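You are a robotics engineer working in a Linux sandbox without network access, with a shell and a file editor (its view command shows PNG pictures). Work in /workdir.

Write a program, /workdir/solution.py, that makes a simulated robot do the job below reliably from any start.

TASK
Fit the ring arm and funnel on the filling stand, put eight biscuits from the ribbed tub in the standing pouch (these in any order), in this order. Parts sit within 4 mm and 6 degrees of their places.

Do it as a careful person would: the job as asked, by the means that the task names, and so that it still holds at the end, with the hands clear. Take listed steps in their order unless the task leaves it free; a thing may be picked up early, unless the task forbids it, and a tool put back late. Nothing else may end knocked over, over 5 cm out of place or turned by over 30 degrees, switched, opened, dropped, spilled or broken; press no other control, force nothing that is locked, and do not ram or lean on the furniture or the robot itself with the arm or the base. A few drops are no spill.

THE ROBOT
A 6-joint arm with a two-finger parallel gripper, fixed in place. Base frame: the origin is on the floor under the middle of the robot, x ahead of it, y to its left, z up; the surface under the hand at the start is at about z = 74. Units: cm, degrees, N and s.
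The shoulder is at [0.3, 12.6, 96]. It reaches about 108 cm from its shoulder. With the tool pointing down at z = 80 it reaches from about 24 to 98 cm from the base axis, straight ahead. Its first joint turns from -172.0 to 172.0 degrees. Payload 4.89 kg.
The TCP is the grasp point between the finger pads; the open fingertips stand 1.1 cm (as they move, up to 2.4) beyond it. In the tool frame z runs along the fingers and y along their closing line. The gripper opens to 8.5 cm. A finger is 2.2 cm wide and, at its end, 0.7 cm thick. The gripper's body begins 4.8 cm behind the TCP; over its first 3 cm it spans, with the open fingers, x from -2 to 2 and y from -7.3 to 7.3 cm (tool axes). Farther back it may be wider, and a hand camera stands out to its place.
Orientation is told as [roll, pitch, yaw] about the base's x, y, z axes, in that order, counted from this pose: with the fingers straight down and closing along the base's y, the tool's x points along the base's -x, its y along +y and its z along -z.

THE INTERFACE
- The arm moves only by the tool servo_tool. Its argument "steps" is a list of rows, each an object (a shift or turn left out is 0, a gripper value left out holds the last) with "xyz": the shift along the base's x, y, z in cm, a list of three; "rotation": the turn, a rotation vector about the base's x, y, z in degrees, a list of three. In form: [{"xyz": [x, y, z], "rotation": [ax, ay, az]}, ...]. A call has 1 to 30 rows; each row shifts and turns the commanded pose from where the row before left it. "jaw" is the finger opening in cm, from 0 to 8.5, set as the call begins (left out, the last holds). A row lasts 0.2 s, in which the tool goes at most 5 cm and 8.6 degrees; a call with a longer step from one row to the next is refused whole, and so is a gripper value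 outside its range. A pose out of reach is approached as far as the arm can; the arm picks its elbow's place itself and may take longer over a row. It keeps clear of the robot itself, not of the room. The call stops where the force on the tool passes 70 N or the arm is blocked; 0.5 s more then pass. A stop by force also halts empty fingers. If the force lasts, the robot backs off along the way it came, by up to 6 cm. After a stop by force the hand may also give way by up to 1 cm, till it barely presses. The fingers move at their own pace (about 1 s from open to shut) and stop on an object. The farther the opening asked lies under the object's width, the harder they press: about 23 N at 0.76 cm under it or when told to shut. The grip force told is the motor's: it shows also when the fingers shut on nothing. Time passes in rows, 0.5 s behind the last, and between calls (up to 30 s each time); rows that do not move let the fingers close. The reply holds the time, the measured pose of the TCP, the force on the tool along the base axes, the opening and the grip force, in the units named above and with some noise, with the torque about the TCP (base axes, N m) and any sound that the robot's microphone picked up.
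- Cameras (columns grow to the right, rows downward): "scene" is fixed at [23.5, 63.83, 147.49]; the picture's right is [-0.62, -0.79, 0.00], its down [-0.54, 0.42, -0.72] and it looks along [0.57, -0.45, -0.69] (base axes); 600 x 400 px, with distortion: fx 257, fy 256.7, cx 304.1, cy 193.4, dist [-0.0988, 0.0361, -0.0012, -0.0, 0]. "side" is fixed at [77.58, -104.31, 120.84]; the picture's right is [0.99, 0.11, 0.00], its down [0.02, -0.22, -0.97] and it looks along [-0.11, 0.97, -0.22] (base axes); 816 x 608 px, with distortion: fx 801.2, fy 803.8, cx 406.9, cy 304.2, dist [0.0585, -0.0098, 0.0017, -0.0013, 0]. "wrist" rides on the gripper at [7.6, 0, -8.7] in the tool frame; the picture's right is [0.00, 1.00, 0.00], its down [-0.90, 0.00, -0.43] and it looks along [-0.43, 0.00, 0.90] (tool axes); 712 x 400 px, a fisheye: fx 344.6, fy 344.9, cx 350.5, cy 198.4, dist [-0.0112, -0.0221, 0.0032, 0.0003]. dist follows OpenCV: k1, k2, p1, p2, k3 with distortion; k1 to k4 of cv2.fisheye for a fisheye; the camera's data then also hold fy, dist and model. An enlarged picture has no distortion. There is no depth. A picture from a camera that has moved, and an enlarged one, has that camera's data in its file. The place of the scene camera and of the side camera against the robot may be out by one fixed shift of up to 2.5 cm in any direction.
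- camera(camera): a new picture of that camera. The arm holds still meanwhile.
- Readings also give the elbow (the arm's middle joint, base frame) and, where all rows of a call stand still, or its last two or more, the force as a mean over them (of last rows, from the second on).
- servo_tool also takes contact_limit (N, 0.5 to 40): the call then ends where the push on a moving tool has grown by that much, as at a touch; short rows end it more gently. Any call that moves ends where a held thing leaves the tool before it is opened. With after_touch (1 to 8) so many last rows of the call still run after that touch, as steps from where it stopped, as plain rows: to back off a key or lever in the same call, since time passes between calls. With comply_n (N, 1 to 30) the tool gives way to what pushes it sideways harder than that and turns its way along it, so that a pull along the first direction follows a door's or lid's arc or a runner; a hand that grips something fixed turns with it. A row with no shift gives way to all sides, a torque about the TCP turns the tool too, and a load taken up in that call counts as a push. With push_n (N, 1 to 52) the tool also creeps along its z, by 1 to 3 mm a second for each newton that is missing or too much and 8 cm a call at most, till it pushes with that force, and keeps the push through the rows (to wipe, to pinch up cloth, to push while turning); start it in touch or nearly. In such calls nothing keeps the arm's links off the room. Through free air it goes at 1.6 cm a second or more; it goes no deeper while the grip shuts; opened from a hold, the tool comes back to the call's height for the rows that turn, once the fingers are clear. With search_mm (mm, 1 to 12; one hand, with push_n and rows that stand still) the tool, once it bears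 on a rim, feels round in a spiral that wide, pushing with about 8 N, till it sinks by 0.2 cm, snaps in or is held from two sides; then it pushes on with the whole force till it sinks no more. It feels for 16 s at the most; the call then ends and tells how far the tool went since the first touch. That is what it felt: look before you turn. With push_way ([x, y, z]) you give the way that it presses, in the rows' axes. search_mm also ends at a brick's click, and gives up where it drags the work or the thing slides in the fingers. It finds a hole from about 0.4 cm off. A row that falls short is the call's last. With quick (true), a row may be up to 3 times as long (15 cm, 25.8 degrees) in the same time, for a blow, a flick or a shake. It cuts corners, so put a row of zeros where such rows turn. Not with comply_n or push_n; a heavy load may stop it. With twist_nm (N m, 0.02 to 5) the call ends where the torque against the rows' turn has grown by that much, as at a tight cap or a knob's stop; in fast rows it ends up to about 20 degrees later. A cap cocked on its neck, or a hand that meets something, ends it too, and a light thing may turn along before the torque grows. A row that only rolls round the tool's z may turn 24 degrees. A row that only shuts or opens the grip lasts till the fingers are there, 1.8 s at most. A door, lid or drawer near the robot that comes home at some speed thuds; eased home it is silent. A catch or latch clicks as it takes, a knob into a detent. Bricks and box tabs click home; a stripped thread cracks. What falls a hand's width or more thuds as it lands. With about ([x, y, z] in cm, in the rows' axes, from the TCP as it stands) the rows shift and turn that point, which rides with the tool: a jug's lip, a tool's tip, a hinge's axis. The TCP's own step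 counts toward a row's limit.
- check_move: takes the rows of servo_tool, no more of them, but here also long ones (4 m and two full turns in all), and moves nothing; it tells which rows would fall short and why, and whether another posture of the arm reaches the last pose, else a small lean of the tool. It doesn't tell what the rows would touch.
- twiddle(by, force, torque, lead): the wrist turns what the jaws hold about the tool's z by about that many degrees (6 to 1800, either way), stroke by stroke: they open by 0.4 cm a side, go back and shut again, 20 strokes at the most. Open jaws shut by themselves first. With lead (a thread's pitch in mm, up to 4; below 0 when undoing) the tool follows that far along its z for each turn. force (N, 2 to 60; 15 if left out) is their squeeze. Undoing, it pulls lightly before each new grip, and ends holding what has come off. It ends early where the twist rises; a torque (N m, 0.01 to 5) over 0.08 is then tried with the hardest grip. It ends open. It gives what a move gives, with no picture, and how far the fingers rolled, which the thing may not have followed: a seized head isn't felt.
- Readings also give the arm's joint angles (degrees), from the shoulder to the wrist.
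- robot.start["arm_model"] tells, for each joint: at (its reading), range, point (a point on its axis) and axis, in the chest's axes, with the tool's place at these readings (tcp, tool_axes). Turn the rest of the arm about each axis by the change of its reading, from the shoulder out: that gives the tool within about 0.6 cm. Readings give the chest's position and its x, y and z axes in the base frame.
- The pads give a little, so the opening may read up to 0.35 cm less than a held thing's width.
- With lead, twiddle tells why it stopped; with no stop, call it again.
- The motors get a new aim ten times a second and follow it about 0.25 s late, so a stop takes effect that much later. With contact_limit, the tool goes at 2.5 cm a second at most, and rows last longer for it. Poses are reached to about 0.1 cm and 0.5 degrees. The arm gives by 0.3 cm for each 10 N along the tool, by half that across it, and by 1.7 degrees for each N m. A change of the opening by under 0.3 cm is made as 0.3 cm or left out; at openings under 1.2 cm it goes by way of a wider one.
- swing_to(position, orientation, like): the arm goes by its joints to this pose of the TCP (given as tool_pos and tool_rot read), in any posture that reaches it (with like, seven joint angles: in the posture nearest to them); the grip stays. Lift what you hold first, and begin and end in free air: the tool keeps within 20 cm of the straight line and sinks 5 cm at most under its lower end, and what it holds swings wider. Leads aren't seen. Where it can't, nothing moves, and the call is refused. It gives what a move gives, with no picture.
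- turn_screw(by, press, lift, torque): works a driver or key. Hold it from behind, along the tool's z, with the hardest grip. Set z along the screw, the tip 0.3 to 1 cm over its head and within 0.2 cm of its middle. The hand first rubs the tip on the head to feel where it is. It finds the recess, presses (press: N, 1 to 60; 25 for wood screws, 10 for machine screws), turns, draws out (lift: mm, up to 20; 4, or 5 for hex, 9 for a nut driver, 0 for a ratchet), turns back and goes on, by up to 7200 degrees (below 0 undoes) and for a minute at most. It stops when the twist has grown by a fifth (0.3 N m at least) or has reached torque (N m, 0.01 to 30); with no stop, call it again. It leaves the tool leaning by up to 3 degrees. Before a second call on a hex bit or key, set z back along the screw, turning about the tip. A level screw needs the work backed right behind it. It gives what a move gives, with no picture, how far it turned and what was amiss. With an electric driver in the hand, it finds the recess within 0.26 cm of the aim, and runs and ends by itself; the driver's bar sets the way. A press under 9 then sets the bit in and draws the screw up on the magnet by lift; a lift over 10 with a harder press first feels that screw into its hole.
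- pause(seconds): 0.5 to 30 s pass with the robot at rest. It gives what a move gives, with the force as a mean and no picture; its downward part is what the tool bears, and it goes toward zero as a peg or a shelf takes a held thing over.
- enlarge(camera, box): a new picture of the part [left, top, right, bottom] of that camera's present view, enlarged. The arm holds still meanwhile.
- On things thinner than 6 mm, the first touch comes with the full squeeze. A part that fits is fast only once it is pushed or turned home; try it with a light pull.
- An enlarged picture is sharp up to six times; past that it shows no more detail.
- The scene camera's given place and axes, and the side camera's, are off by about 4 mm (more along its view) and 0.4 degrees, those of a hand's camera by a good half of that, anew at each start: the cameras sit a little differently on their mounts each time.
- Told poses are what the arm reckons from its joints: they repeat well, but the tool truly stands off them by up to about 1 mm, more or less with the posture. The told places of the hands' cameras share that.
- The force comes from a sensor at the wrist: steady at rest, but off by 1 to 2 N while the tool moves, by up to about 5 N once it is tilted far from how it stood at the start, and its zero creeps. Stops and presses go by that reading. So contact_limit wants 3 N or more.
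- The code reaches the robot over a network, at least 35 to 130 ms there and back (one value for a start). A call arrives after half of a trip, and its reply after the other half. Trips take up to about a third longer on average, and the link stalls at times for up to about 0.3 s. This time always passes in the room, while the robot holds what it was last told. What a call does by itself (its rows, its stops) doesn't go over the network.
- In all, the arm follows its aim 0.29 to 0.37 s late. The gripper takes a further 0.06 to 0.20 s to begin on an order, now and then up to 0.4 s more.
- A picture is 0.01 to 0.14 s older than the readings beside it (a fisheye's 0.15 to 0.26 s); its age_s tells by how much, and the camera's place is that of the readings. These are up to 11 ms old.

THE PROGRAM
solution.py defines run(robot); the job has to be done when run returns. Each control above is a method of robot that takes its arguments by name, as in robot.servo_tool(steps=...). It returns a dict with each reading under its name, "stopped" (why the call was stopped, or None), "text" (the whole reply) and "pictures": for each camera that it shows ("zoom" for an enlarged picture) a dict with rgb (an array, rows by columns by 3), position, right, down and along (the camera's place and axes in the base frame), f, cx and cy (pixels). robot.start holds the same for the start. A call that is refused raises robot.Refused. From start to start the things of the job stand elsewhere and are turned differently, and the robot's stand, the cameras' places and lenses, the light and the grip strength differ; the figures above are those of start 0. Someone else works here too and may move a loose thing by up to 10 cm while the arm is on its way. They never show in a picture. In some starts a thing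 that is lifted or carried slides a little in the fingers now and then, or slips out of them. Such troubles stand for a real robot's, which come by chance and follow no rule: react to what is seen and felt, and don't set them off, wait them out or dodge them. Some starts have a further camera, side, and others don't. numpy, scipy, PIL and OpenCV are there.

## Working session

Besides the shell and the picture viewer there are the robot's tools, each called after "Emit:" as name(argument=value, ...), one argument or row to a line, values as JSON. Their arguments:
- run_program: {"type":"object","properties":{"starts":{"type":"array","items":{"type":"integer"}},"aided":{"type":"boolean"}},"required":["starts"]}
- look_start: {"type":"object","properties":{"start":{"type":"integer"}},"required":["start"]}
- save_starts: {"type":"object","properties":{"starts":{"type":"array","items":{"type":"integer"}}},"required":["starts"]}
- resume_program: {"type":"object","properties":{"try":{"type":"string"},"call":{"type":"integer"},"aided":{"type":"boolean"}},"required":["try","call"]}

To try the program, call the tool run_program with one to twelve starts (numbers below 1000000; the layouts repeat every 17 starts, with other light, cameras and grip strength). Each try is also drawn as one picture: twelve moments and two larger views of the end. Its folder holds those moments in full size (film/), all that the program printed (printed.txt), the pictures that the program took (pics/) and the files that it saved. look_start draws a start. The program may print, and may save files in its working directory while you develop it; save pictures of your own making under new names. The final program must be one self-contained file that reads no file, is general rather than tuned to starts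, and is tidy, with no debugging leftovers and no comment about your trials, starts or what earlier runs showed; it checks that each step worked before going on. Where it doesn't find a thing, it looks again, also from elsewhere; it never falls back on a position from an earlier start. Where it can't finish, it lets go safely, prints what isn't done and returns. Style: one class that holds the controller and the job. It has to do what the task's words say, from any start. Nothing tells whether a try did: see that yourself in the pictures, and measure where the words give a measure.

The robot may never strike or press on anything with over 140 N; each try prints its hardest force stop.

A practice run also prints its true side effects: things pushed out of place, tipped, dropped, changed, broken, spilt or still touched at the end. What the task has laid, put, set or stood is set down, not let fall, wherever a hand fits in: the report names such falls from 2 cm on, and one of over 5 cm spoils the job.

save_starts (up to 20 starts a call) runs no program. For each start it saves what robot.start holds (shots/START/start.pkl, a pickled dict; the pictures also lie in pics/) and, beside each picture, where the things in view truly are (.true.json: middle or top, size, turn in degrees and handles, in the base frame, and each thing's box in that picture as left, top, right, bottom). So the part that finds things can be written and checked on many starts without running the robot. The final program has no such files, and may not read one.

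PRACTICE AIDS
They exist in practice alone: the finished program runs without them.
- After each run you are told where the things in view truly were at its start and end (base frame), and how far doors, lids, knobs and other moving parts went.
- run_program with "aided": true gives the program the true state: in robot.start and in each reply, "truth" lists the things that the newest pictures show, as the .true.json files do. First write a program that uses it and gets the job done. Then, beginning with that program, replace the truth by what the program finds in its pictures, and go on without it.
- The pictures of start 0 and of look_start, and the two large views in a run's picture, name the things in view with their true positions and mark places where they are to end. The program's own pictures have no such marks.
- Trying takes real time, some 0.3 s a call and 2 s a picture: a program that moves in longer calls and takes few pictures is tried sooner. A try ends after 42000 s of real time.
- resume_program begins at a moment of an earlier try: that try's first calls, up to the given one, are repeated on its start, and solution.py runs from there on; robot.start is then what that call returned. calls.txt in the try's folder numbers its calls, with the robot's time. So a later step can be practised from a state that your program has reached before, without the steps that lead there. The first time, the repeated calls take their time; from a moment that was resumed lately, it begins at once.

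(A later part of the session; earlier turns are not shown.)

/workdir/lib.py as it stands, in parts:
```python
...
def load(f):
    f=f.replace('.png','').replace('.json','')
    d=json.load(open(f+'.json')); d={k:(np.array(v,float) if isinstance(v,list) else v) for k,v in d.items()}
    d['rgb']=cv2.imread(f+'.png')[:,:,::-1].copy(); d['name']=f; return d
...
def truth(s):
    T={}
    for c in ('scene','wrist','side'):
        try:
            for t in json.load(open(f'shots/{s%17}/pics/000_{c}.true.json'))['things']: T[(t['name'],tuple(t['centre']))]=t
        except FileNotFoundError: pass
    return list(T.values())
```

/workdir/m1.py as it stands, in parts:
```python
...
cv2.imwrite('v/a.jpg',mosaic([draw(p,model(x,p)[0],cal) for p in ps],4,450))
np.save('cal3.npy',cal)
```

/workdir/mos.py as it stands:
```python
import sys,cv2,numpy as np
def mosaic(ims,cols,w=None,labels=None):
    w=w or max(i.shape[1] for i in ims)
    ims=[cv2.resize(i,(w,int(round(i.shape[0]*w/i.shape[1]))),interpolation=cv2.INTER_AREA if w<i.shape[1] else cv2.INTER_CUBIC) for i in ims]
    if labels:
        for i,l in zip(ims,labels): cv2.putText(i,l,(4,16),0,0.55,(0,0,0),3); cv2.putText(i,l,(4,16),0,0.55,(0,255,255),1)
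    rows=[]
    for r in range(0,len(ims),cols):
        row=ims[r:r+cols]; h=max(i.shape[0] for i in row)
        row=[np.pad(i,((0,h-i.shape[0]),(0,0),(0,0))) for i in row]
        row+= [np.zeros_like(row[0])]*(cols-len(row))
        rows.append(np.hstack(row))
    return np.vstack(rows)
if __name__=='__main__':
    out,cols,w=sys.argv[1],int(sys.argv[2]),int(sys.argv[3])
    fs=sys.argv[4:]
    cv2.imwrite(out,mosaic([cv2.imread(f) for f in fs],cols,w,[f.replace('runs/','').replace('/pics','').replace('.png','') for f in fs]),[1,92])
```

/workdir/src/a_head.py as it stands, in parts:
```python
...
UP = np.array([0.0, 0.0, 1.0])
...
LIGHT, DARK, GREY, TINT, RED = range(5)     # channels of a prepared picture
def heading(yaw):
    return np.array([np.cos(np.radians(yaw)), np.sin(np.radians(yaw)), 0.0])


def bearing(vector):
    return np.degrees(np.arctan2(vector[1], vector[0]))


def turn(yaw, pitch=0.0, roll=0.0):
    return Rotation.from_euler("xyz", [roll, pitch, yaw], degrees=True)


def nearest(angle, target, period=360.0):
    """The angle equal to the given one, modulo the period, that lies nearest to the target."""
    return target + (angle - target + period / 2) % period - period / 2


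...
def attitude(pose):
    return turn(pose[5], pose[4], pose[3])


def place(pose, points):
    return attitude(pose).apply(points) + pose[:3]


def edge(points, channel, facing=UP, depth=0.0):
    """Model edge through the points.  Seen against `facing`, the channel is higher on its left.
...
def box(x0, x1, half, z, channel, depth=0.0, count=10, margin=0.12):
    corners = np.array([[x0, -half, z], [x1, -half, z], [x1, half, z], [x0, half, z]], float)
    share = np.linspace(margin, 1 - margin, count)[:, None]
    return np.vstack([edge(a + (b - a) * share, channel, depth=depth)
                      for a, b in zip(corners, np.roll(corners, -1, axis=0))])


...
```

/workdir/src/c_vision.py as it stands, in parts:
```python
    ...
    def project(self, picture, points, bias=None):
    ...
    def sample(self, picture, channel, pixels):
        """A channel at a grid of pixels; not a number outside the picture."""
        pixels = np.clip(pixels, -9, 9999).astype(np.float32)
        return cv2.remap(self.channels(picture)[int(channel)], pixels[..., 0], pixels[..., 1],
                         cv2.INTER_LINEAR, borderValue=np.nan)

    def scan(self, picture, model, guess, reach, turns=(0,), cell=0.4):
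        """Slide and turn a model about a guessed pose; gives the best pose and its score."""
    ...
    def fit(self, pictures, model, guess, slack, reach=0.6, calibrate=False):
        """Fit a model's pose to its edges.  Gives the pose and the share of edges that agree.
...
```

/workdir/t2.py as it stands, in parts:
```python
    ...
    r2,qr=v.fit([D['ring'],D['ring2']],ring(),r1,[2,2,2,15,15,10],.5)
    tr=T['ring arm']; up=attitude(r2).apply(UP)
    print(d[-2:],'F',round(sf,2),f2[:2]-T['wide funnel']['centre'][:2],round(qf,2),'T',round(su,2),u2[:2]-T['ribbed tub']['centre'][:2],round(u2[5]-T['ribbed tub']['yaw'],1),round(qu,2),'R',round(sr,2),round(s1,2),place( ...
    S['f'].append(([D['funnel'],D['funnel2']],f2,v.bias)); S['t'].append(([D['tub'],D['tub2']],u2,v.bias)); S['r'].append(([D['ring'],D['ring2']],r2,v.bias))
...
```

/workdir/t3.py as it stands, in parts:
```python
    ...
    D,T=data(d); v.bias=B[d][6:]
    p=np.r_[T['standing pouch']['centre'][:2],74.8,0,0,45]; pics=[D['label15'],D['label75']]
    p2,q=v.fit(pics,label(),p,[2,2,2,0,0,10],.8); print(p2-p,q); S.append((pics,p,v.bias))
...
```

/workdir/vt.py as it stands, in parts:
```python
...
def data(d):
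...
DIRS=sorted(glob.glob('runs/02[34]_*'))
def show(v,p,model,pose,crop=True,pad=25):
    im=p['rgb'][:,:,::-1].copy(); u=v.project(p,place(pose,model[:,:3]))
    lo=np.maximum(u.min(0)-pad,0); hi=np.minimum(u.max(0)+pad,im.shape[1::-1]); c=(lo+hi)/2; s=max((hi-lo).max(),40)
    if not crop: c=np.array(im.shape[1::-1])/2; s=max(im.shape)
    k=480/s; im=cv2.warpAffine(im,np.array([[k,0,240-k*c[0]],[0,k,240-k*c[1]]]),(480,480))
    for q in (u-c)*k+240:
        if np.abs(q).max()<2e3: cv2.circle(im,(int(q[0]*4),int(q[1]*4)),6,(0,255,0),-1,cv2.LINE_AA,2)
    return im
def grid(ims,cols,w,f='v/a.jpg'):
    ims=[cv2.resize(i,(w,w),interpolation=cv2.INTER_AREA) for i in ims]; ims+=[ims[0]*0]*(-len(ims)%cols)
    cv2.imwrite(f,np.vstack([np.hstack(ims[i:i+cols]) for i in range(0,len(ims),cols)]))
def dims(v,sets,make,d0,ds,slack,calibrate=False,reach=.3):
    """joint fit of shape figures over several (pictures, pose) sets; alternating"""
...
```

View /workdir/v/a.jpg

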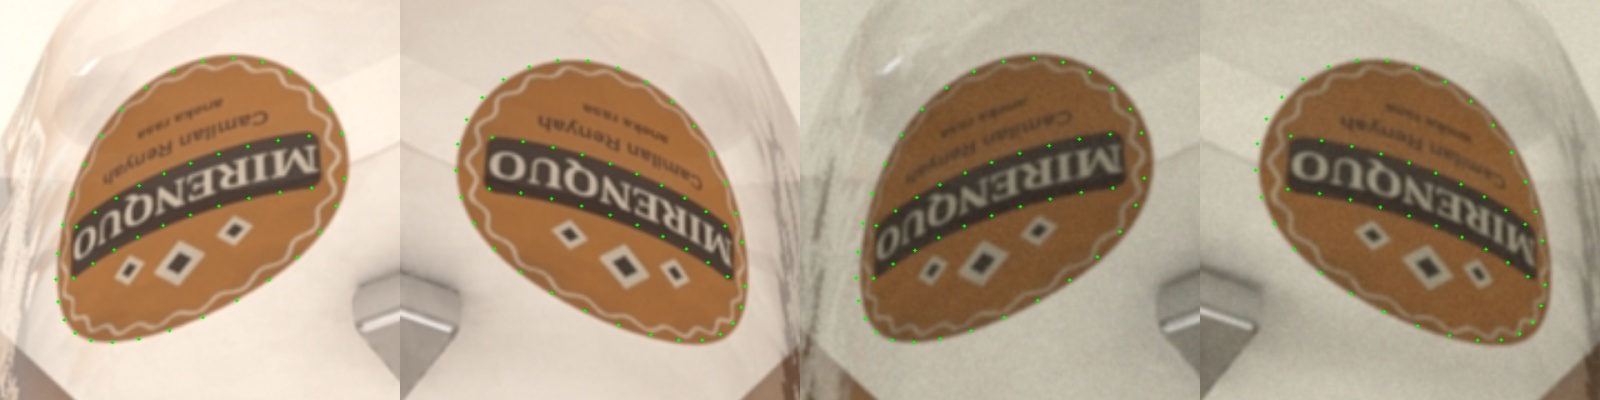

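```bash
cd /workdir; grep -h '^free' runs/020_start4/printed.txt runs/021_start4/printed.txt | cut -c40-420; cat > t4.py <<'E'
from vt import *
v=V(); v.bias=np.load('cal3.npy'); print(v.bias)
X=np.array([-1.,0,0])
def label(t=3.45,zc=6.19,r=2.75,R=6.1,k=0.,lo=-.49,hi=.61):
    on=lambda s,h:np.c_[-t-k*h+R*(1-np.cos(s/R)),-R*np.sin(s/R),zc+h]
    a=np.radians(np.linspace(-170,170,30)); s=np.linspace(-2.2,2.2,10)
    return np.vstack([edge(on(r*np.cos(a),r*np.sin(a)),TINT,X),edge(on(s,lo+0*s),GREY,X),edge(on(-s,hi+0*s),GREY,X)])
def flat(w0=6.1,w1=6.3,R=6.1,k=0,L=15.5):
    z=np.linspace(2,15,14); w=np.interp(z,[2,15],[w0,w1]); y=np.linspace(-5.8,5.8,14)
    return np.vstack([label(R=R,k=k),edge(np.c_[0*z,-w,z],GREY,X),edge(np.c_[0*z,w,z][::-1],GREY,X),edge(np.c_[2.4*(1-(y/6.3)**2),y,L+0*y],GREY,X)])
A=heading(45);Bv=heading(135); P0=np.array([67.88,5.66,74])+A*13.8+Bv*16.3-heading(114)*3
ims=[];S=[]
for f in ['020_start4/pics/084','020_start4/pics/116','020_start4/pics/177','021_start4/pics/202','021_start4/pics/224','021_start4/pics/245','021_start4/pics/266']:
    p=load('runs/'+f+'_wrist'); g=np.r_[P0+UP*2.6,0,90,114]
    a,s=v.scan(p,flat(),g,10,range(-40,41,4),.3); b,q=v.fit([p],flat(),a,[2,2,.3,0,0,10],.6); d=b[:3]-P0
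    print(round(s,2),np.array([d@heading(114),d@heading(204),d[2],b[5]]),q); S.append(([p],b,v.bias))
    if f[-3:] in('084','266'): ims.append(show(v,p,flat(),b))
dims(v,S,flat,[6.1,6.3,6.1,0,15.5],[1,1,3,1,1],[2,2,0,0,0,10])
def rim(t=3.9,w=6,e=2):
    y=np.linspace(-.92,.92,16); h=np.c_[t*(1-np.abs(y)**e),y*w,15.5+0*y]; return np.vstack([edge(h,GREY),edge(h*[-1,-1,1],GREY)])
S=[]
for f,g in (('072',np.r_[P0+heading(114)*3,0,0,114]),('019',np.r_[np.array([67.88,5.66,74])-A*13,0,0,45])):
    p=load(f'runs/017_start4/pics/{f}_zoom'); a,s=v.scan(p,rim(),g,10,range(-40,41,4),.3); b,q=v.fit([p],rim(),a,[2,2,0,0,0,10],.6); print(s,b-g,q); ims.append(show(v,p,rim(),b)); S.append(([p],b,v.bias))
dims(v,S,rim,[3.9,6,2],[1,1,1],[2,2,0,0,0,10])
grid(ims,4,400)
E
python3 t4.py
```

```text
  pouch [7.5, -0.1, 2.8] top 6.2 [[0.1, 5.8, 3.1], [0.2, -6.2, 3.2], [15.7, -6.3, 2.4], [15.5, 6.4, 2.4]] bis []
e  pouch [7.3, -0.1, 2.9] top 6.2 [[0.1, 6.0, 3.1], [-0.1, -5.9, 3.2], [15.3, -6.6, 2.6], [15.6, 5.9, 2.5]] bis [(2.1, 0.1, 0.3, 179)]
  pouch [7.5, -0.1, 2.8] top 6.2 [[0.2, 5.8, 3.1], [0.3, -6.2, 3.2], [15.8, -6.3, 2.5], [15.6, 6.1, 2.5]] bis [(2.2, -0.1, 0.6, 164), (4.4, 0.0, 0.4, 176)]
e  pouch [7.3, -0.0, 2.9] top 6.2 [[0.0, 5.9, 2.8], [-0.0, -6.0, 3.5], [15.5, -6.2, 3.0], [15.5, 6.1, 2.3]] bis [(1.9, -0.1, 0.6, 165), (1.9, 0.9, 1.1, 161), (4.4, 0.0, 0.4, 176)]
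  pouch [7.5, -0.1, 2.8] top 6.3 [[0.2, 6.0, 2.7], [0.1, -6.1, 3.6], [15.7, -6.4, 2.9], [15.7, 6.0, 2.2]] bis [(2.1, -1.4, 0.9, 6), (2.1, 1.6, 1.1, 174), (2.3, 0.3, 0.3, 178), (6.5, -0.1, 0.5, 175)]
  pouch [7.2, -0.1, 2.9] top 6.4 [[0.4, 6.3, 2.2], [-0.6, -5.4, 4.3], [15.0, -6.7, 3.5], [15.8, 5.3, 1.7]] bis [(0.5, 2.3, 2.1, 96), (1.9, -1.1, 1.0, 9), (2.1, 0.4, 0.3, 179), (2.9, 1.4, 1.1, 167), (6.2, -0.3, 0.5, 175)]
  pouch [7.4, 0.0, 2.9] top 6.4 [[0.1, 6.0, 2.4], [0.0, -5.8, 4.1], [15.6, -6.0, 3.4], [15.6, 6.0, 1.8]] bis [(2.0, 1.9, 1.3, 165), (2.1, -1.2, 1.1, 10), (2.2, 0.4, 0.3, 178), (4.1, 1.1, 1.2, 161), (6.4, -0.1, 0.5, 173), (10.3, 1.3, 0.5, 6)]
e  pouch [7.3, -0.0, 2.9] top 6.3 [[0.0, 5.9, 2.5], [-0.0, -6.0, 3.9], [15.5, -6.1, 3.3], [15.5, 6.1, 2.0]] bis [(1.8, 1.9, 1.5, 165), (2.0, -1.4, 1.0, 8), (2.1, 0.3, 0.3, 178), (2.4, 1.2, 1.2, 160), (5.7, -0.1, 1.7, 136), (6.4, 0.3, 0.8, 14), (7.5, 0.5, 0.5, 171)]
e  pouch [-0.6, -0.0, 7.5] top 16.1 [[1.3, 5.7, 15.6], [-4.4, 1.6, 0.9], [-2.5, -6.0, 0.5], [3.3, -2.9, 15.4]] bis [(-1.6, -3.0, 1.1, 19), (-1.4, -1.3, 0.8, 163), (-1.3, 0.2, 1.7, 14), (-1.3, 2.8, 0.6, 13), (-1.0, 1.7, 1.0, 20), (-0.8, 2.4, 1.9, 22), (0.8, -0.7, 2.0, 95), (1.4, -0.0, 2.1, 92)]
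[-0.01  0.19 -0.68  0.23 -0.02 -0.18]
0.64 [  0.58  -0.02   2.16 111.81] 0.5869565217391305
0.67 [  0.58   0.37   2.69 112.83] 0.6521739130434783
0.69 [  0.54   0.39   2.75 113.18] 0.7065217391304348
0.7 [  0.67   0.44   2.47 112.9 ] 0.75
0.71 [  0.37   1.05   2.49 107.02] 0.6521739130434783
0.71 [  0.54   0.42   2.62 112.58] 0.7391304347826086
0.76 [  0.48   0.28   2.65 113.14] 0.7065217391304348
[ 67.24  24.83  76.16   0.    90.   114.54]  [ 5.35  6.98 12.79  0.03 15.46] 0.75
[ 66.82  24.65  76.69   0.    90.   112.97]  [ 6.4   6.32  6.34  0.09 15.44] 0.39
[ 66.85  24.57  76.75   0.    90.   114.04]  [ 6.18  6.16  6.74  0.06 15.52] 0.56
[ 66.72  24.71  76.47   0.    90.   113.65]  [ 6.17  6.15  8.83  0.05 15.48] 0.65
[ 66.26  24.15  76.49   0.    90.   108.22]  [ 5.87  6.1   8.83  0.05 15.58] 0.71
[ 66.69  24.54  76.62   0.    90.   113.07]  [ 6.1   6.14 11.17  0.05 15.49] 0.75
[ 66.82  24.52  76.65   0.    90.   112.29]  [ 6.19  6.46  6.87  0.08 15.48] 0.63
median [ 6.17  6.16  8.83  0.05 15.48] sd [0.32 0.29 2.25 0.02 0.04]
0.6763590574264526 [-0.13  0.3   0.    0.    0.    0.16] 0.53125
0.42042380571365356 [-0.57 -0.03  0.    0.    0.   10.79] 0.40625
[ 66.07  27.06  74.     0.     0.   113.93]  [4.17 5.74 2.06] 0.58
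[58.07 -3.5  74.    0.    0.   57.01]  [4.16 5.81 1.8 ] 0.51
median [4.17 5.77 1.93] sd [0.   0.04 0.13]
```

View /workdir/v/a.jpg

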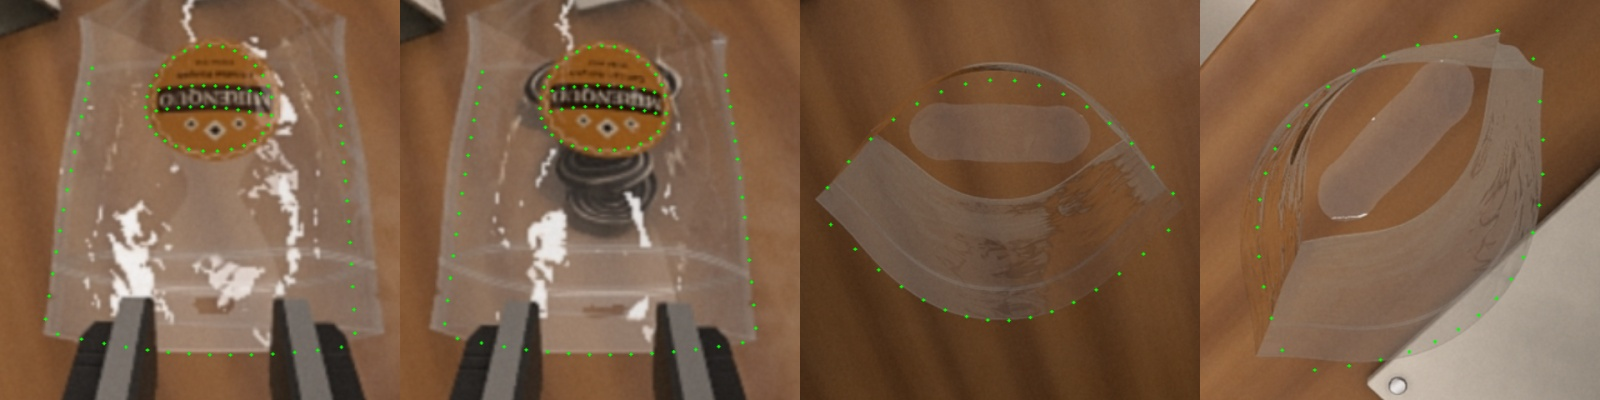

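```bash
cd /workdir; cat > t4.py <<'E'
from vt import *
import pickle
v=V(); v.bias=np.load('cal3.npy')*[1,1,.4,1,1,1]
def label(R=6.1):
    on=lambda h,s:np.c_[6.19+h+0*s,R*np.sin(s/R),3.45-R*(1-np.cos(s/R))]
    a=np.radians(np.linspace(-170,170,30)); s=np.linspace(-2.2,2.2,10)
    return np.vstack([edge(on(2.75*np.cos(a),2.75*np.sin(a)),TINT),edge(on(-.49,-s),GREY),edge(on(.61,s),GREY)])
def flat(w0=6.5,wm=6.5,w1=6.6,R=6.5,L=15.5):
    x=np.linspace(1,15,14); w=np.interp(x,[1,8,15],[w0,wm,w1]); y=np.linspace(-5.8,5.8,14); z=np.linspace(.4,-.3,14)
    return np.vstack([label(R),edge(np.c_[x,-w,z],GREY),edge(np.c_[x,w,z][::-1],GREY),edge(np.c_[L+0*y,y,-2.7+2.4*(y/6.5)**2],GREY)])
A=heading(45);Bv=heading(135); P0=np.array([67.88,5.66,74])+A*13.8+Bv*16.3-heading(114)*3
ims=[];S=[]
for f in ['020_start4/pics/084','020_start4/pics/116','020_start4/pics/177','021_start4/pics/202','021_start4/pics/224','021_start4/pics/245','021_start4/pics/266']:
    p=load('runs/'+f+'_wrist'); g=np.r_[P0+UP*2.75,0,0,114]
    a,s=v.scan(p,flat(),g,10,range(-40,41,4),.3); b,q=v.fit([p],flat(),a,[2,2,0,5,0,10],.6); d=b[:3]-P0; m=place(b,[15.5,0,0])-P0
    print(round(s,2),np.array([d@heading(114),d@heading(204),m@heading(114),m@heading(204),b[3],b[5],q])); S.append(([p],b,v.bias))
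dims(v,S,flat,[6.5,6.5,6.6,6.5,15.5],[1,1,1,3,1],[2,2,0,5,0,10])
B=pickle.load(open('cal.pkl','rb'))
for d in DIRS:
    D,T=data(d); v.bias=B[d][6:]; o=[]
    g=np.r_[T['standing pouch']['centre'][:2],74.8,0,-90,45]
    for k in ('label15','label75','survB'):
        a,s=v.scan(D[k],label(),g+[3,-4,0,0,0,0],18,range(-40,41,8),.3); b,q=v.fit([D[k]],label(),a,[2,2,0,0,0,10],.5); o+=[s,*(b-g)[[0,1,5]],q]
    o+=[v.scan(D[k],label(),np.r_[T[n]['centre'][:2],74,0,-90,45],18,range(-40,41,8),.3)[1] for k,n in (('ring','ring arm'),('funnel','wide funnel'),('tub','ribbed tub'))]
    print(np.array(o))
E
python3 t4.py
```

```text
0.85 [  1.18  -0.16  16.68   0.02  -0.5  114.69   0.76]
0.86 [  0.71   0.07  16.2   -0.3   -2.68 112.64   0.73]
0.89 [  0.54  -0.1   16.04  -0.16  -1.11 113.76   0.8 ]
0.83 [  0.97  -0.04  16.47  -0.16  -5.19 113.55   0.76]
0.69 [  0.51   0.4   15.97  -0.74 -10.14 109.81   0.72]
0.78 [  0.62   0.02  16.12  -0.05  -5.9  113.75   0.74]
0.83 [  0.53  -0.09  16.03  -0.1   -4.38 113.96   0.74]
[ 66.98  25.34  76.75  -0.54   0.   114.67]  [ 6.4   6.7   6.66  7.22 15.5 ] 0.51
[ 66.97  24.88  76.75  -2.17   0.   112.6 ]  [ 6.38  6.63  6.64  8.67 15.14] 0.52
[ 67.2   24.75  76.75  -1.     0.   113.7 ]  [ 6.35  6.62  6.59  4.68 15.35] 0.38
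[ 66.98  25.14  76.75  -5.41   0.   113.68]  [ 6.39  6.66  6.62 13.87 15.5 ] 0.35
[ 66.73  24.6   76.75 -10.81   0.   109.94]  [ 6.4   6.62  6.54  7.95 15.19] 0.58
[ 67.09  24.78  76.75  -5.61   0.   113.82]  [ 6.36  6.58  6.5   5.13 15.28] 0.46
[ 67.2   24.74  76.75  -4.     0.   113.93]  [ 6.36  6.56  6.52  4.97 15.29] 0.42
median [ 6.38  6.62  6.59  7.22 15.29] sd [0.02 0.04 0.06 2.98 0.13]
[  1.    -0.08   0.     0.12   1.     0.99  -0.02   0.02  -0.29   1.     0.45   2.79 -13.9   29.81   0.52   0.4    0.38   0.49]
[ 0.95 -0.11  0.06  0.32  1.    0.96 -0.07  0.02 -0.45  1.    0.5  -0.14 -0.08  3.66  0.72  0.36  0.36  0.48]
[  0.98   0.06  -0.06  -0.07   1.     0.99  -0.05  -0.09  -0.06   1.     0.43   5.71 -17.36  32.63   0.7    0.39   0.42   0.44]
[  0.99   0.09  -0.07  -0.05   1.     1.     0.05  -0.04   0.01   1.     0.54   6.05 -13.65  25.46   0.74   0.38   0.42   0.45]
[  1.    -0.09  -0.08  -0.     1.     0.99  -0.01  -0.09  -0.55   1.     0.38   1.64 -21.48  32.39   0.54   0.41   0.4    0.41]
[  0.98   0.1   -0.     0.16   1.     1.     0.03  -0.02  -0.13   1.     0.41  14.05 -17.13 -39.85   0.58   0.38   0.47   0.5 ]
[  0.97   0.01   0.11   0.3    0.98   0.99  -0.04  -0.02  -0.15   1.     0.4   11.39 -17.1  -42.74   0.68   0.42   0.39   0.48]
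[  1.    -0.05  -0.07   0.28   1.     0.99   0.    -0.1   -0.6    1.     0.4   10.56   9.27 -31.58   0.44   0.51   0.41   0.47]
[  0.98   0.01   0.09  -0.04   1.     1.    -0.03   0.08   0.08   1.     0.56  21.35 -13.1  -40.35   0.76   0.34   0.43   0.43]
[ 1.    0.03 -0.05  0.14  1.    0.99  0.01 -0.01 -0.1   1.    0.45  0.1  -0.24  2.74  0.7   0.4   0.45  0.44]
[ 0.97  0.06  0.02 -0.04  1.    1.    0.07  0.11  0.03  1.    0.66 -0.04 -0.01  1.85  0.86  0.37  0.37  0.47]
[  1.     0.06  -0.05  -0.08   1.     0.99   0.03  -0.04  -0.14   1.     0.59  15.17 -10.91 -42.4    0.74   0.39   0.45   0.44]
```

```bash
cd /workdir; python3 - <<'E'
from vt import *
import pickle
from lib import truth
A=heading(45);B=heading(135)
np.set_printoptions(precision=1)
for s in range(17):
    T={t['name']:t for t in truth(s)}
    for d in DIRS:
        if int(d.split('start')[1])%17==s: T={**data(d)[1],**T}
    C=np.array(T['standing pouch']['centre']); ab=lambda p:np.array([(p-C)@A,(p-C)@B])
    def cor(t): return np.array([ab(np.array(t['centre'])+turn(t['yaw']).apply([i*t['size'][0]/2,j*t['size'][1]/2,0])) for i in(-1,1) for j in(-1,1)])
    r=T['ring arm']; so=ab(np.array(r['centre'])+6.6*heading(r['yaw']+90)); q=np.array(r['centre'])+6.6*heading(r['yaw']+90)
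    o=f"{s} sock {so} q6 {nearest(r['yaw']+90-bearing(q-[0,12,0]),0):.0f}"
    if 'leaflet' in T: c=cor(T['leaflet']); o+=f" leaf {c[np.argsort(-c[:,1])[:2]].ravel()} amin {c[:,0].min():.1f}"
    if 'ring rest' in T: c=cor(T['ring rest']); o+=f" rest {c[c[:,0].argmax()]} {c[c[:,1].argmin()]}"
    if 'ribbed tub' in T: c=cor(T['ribbed tub']); o+=f" tub {c.mean(0)} {c[c[:,1].argmax()]} {T['ribbed tub']['yaw']}"
    print(o)
for s in (0,5,11):
    m=pickle.load(open(f'shots/{s}/start.pkl','rb'))['arm_model']; print(m if s==0 else str(m)[:130])
E
```

```text
0 sock [-6.  31.9] q6 101 leaf [35.6 12.1 16.4 10. ] amin 16.4 rest [ 1.  28.7] [-0.  16.8] tub [ -5.3 -21.6] [-7.7 -9.9] -84.0
1 sock [-16.5  15.7] q6 -82 leaf [14.8  4.8 34.1  4.4] amin 14.0 rest [ 0.5 14.1] [-18.   14.1] tub [ -5.4 -23.9] [  1.2 -14. ] -28.0
2 sock [-3.3 22.9] q6 -61 leaf [19.5  7.1 38.8  6.1] amin 17.3 rest [ 6.4 19.3] [-12.   17.4] tub [ -6.9 -20.9] [  0.2 -11.4] -31.0
3 sock [-8.8 29.3] q6 89 leaf [20.7  7.9 39.9  6.6] amin 17.8 rest [ 1.2 13.9] [-17.2  12.2] tub [ -5.5 -23.2] [  0.  -12.7] -22.0
4 sock [-13.1  20.7] q6 -123
5 sock [-4.9 32.8] q6 94 leaf [16.4  6.3 35.5  3.6] amin 10.6 rest [ 0.5 13.9] [ 0.5 13.9] tub [-10.5 -22.1] [-19.  -13.8] -50.0
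6 sock [-9.7 15.3] q6 -123 leaf [37.   8.3 17.7  7.3] amin 17.7 rest [ 4.5 17.1] [-12.6  10.1] tub [ -7.8 -23.7] [  1.2 -16. ] -44.0
7 sock [-8.2 22.9] q6 63 leaf [17.8  6.  37.   4.6] amin 14.9 rest [ 1.1 23.1] [-2.  11.5] tub [ -1.4 -21.9] [ -9.8 -13.5] -51.0
8 sock [-1.5 16.6] q6 14 leaf [19.9  8.9 39.1  8.5] amin 19.1 rest [ 2.  27.9] [ 1.5 15.9] tub [ -8.  -18.9] [-15.6  -9.8] -56.0
9 sock [-15.7  21.4] q6 151 leaf [20.2  5.  39.5  5. ] amin 20.2 rest [ 0.8 24.1] [-0.5 12.2] tub [  1.7 -26.3] [ -7.2 -18.5] -47.0
10 sock [-2.2 24.3] q6 16 leaf [19.5  6.6 38.7  5.6] amin 17.3 rest [ 1.1 29.8] [-0.6 17.9] tub [ -5.5 -22.3] [-14.7 -14.8] -45.0
11 sock [-1.9 25.8] q6 48 leaf [15.   9.2 34.3  8.9] amin 14.2 rest [ 3.4 22. ] [-12.3  12.2] tub [ -3.9 -22.1] [-10.8 -12.5] -60.0
12 sock [-14.5  27.5] q6 166 leaf [34.8  9.9 15.6  8.9] amin 15.6 rest [ 0.7 26.5] [ 0.3 14.5] tub [ -0.3 -24.2] [ -7.1 -14.4] -61.0
13 sock [-6.2 20.6] q6 48 rest [ 0.1 12.9] [-18.3  10.7]
14 sock [-8.1 30.1] q6 111
15 sock [-9.  24.1] q6 -37
16 sock [-2.7 23. ] q6 21
{'at': [24.63, -11.6, 0.0, 100.65, 89.04, 90.02, 24.58], 'range': [[-170.0, 170.0], [-95.0, 112.0], [0.0, 0.0], [2.0, 164.0], [-66.0, 273.0], [-170.0, 170.0], [-175.0, 175.0]], 'point': [[6.0, 0.0, 0.0], [0.25, 12.54, 0.0], [0.25, 12.54, 0.0], [-2.06, -2.92, 41.63], [33.57, 13.41, 42.28], [28.28, 24.95, 42.28], [37.37, 29.12, 32.27]], 'axis': [[0.0, 0.0, 1.0], [-0.4167, 0.909, 0.0], [0.0, 0.0, 0.0], [-0.4167, 0.909, 0.0], [0.4167, -0.909, 0.0], [-0.909, -0.4167, 0.0003], [-0.0001, -0.0005, -1.0]], 'slides': [False, False, False, False, False, False, False], 'tcp': [37.37, 29.11, 18.07], 'tool_axes': [[-1.0, -0.0009, 0.0001], [-0.0009, 1.0, -0.0005], [-0.0001, -0.0005, -1.0]]}
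{'at': [-6.47, 1.21, 0.0, 90.94, 92.24, 89.94, -6.44], 'range': [[-170.0, 170.0], [-95.0, 112.0], [0.0, 0.0], [2.0, 164.0], [-66.0
{'at': [-19.38, -12.14, 0.0, 97.27, 85.14, 90.03, -19.42], 'range': [[-170.0, 170.0], [-95.0, 112.0], [0.0, 0.0], [2.0, 164.0], [-
```

```bash
cd /workdir; cat > t5.py <<'E'
from vt import *
import pickle
v=V(); B=pickle.load(open('cal.pkl','rb'))
TUB=np.vstack([box(-7.6,7.6,9.3,1.9,GREY,0,12,.2),box(-6,6,7.45,1.2,DARK,0,6,.1)])
SL=[(x,y) for x in(-3.2,3.2) for y in(-6.1,-2.03,2.03,6.1)]
ims=[];L=[]
for d in DIRS:
    D,T=data(d); v.bias=B[d][6:]; t=T['ribbed tub']; p=D['tub2']
    u,q=v.fit([p],TUB,np.r_[t['centre'][:2],74,0,0,t['yaw']],[2,2,0,0,0,10],.6)
    loc=np.array([attitude(u).inv().apply(np.array(c)-u[:3]) for c in T['biscuit']]); o=[];sc=[];l=[]
    for x,y in SL:
        tr=loc[np.linalg.norm(loc[:,:2]-[x,y],axis=1).argmin()]; l.append(tr[:2]-[x,y])
        g=np.stack(np.meshgrid(x+np.arange(-38,39)*.1,y+np.linspace(-.8,.8,17),[2.3],indexing='ij'),-1)[:,:,0]
        G=v.sample(p,GREY,v.project(p,place(u,g.reshape(-1,3)).reshape(g.shape)))
        pr=np.percentile(G,80,axis=1); k=np.r_[-np.ones(6),np.ones(6),np.zeros(31),np.ones(6),-np.ones(6)]/12+np.r_[-np.ones(6)/12,np.ones(43)/43,-np.ones(6)/12]
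        c=np.correlate(pr,k,'valid')/2; o.append((c.argmax()-11)*.1+x-tr[0]); sc.append(c.max())
    print(d[-2:],round(q,2),np.round(o,1),np.array(sc)); L.append(l)
    if len(ims)<4:
        g=np.stack(np.meshgrid(np.arange(-9,9,.04),np.arange(-9,9,.04),[2.3],indexing='ij'),-1)[:,:,0]
        G=v.sample(p,GREY,v.project(p,place(u,g.reshape(-1,3)).reshape(g.shape))); ims.append(cv2.cvtColor(np.clip(np.nan_to_num(G+1.2)*200,0,255).astype(np.uint8),cv2.COLOR_GRAY2BGR))
print(np.mean(L,0).T,np.std(L,0).T); grid(ims,4,350)
E
python3 t5.py
```

```text
17 0.89 [-0.3 -0.2  0.7 -0.6  0.1 -0.1 -0.2  0. ] [0.1  0.14 0.17 0.09 0.1  0.16 0.15 0.17]
18 0.92 [ 0.  -0.2  0.5 -0.5 -0.1 -0.8 -0.9  0. ] [0.25 0.16 0.15 0.1  0.34 0.11 0.09 0.08]
19 0.9 [-0.1 -0.   0.4 -0.3  0.1 -0.8 -0.8  0.2] [0.19 0.14 0.15 0.13 0.34 0.12 0.09 0.05]
20 0.9 [-0.  -0.1  0.6 -0.6 -0.  -0.7 -0.9  0.1] [0.21 0.17 0.16 0.13 0.35 0.13 0.1  0.07]
22 0.88 [ 0.1 -0.2  0.5 -0.3 -0.  -0.1 -0.1  0. ] [0.1  0.11 0.15 0.11 0.28 0.18 0.1  0.11]
23 0.92 [ 0.2  0.1  0.6 -0.3  0.1 -0.1 -0.8  0.2] [0.18 0.16 0.16 0.07 0.32 0.18 0.06 0.07]
24 0.92 [ 0.  -0.1  0.5 -0.7  0.1 -0.1 -0.8  0. ] [0.13 0.13 0.15 0.11 0.27 0.16 0.07 0.1 ]
25 0.92 [-0.   0.   0.4 -0.4  0.1  0.   0.   0.2] [0.14 0.15 0.16 0.08 0.3  0.17 0.06 0.04]
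26 0.86 [-0.  -0.2  0.7 -0.7  0.3 -0.8 -0.8 -0.1] [0.11 0.11 0.17 0.17 0.21 0.12 0.1  0.16]
27 0.89 [ 0.1 -0.2  0.5 -0.5  0.  -0.  -0.9  0.1] [0.18 0.14 0.15 0.1  0.3  0.13 0.07 0.07]
28 0.9 [ 0.  -0.7  0.6 -0.2  0.1 -0.1 -0.   0. ] [0.05 0.1  0.18 0.11 0.2  0.13 0.09 0.11]
29 0.89 [ 0.1  0.1  0.7 -0.6  0.2 -0.  -0.7  0.1] [0.08 0.11 0.16 0.12 0.23 0.11 0.07 0.11]
[[-0.1   0.07 -0.82  0.06 -0.57  0.14  0.16 -0.56]
 [-0.13 -0.24 -0.32 -0.36 -0.18 -0.23 -0.25 -0.4 ]] [[0.05 0.06 0.05 0.06 0.05 0.04 0.04 0.05]
 [0.04 0.05 0.03 0.04 0.05 0.03 0.04 0.06]]
```

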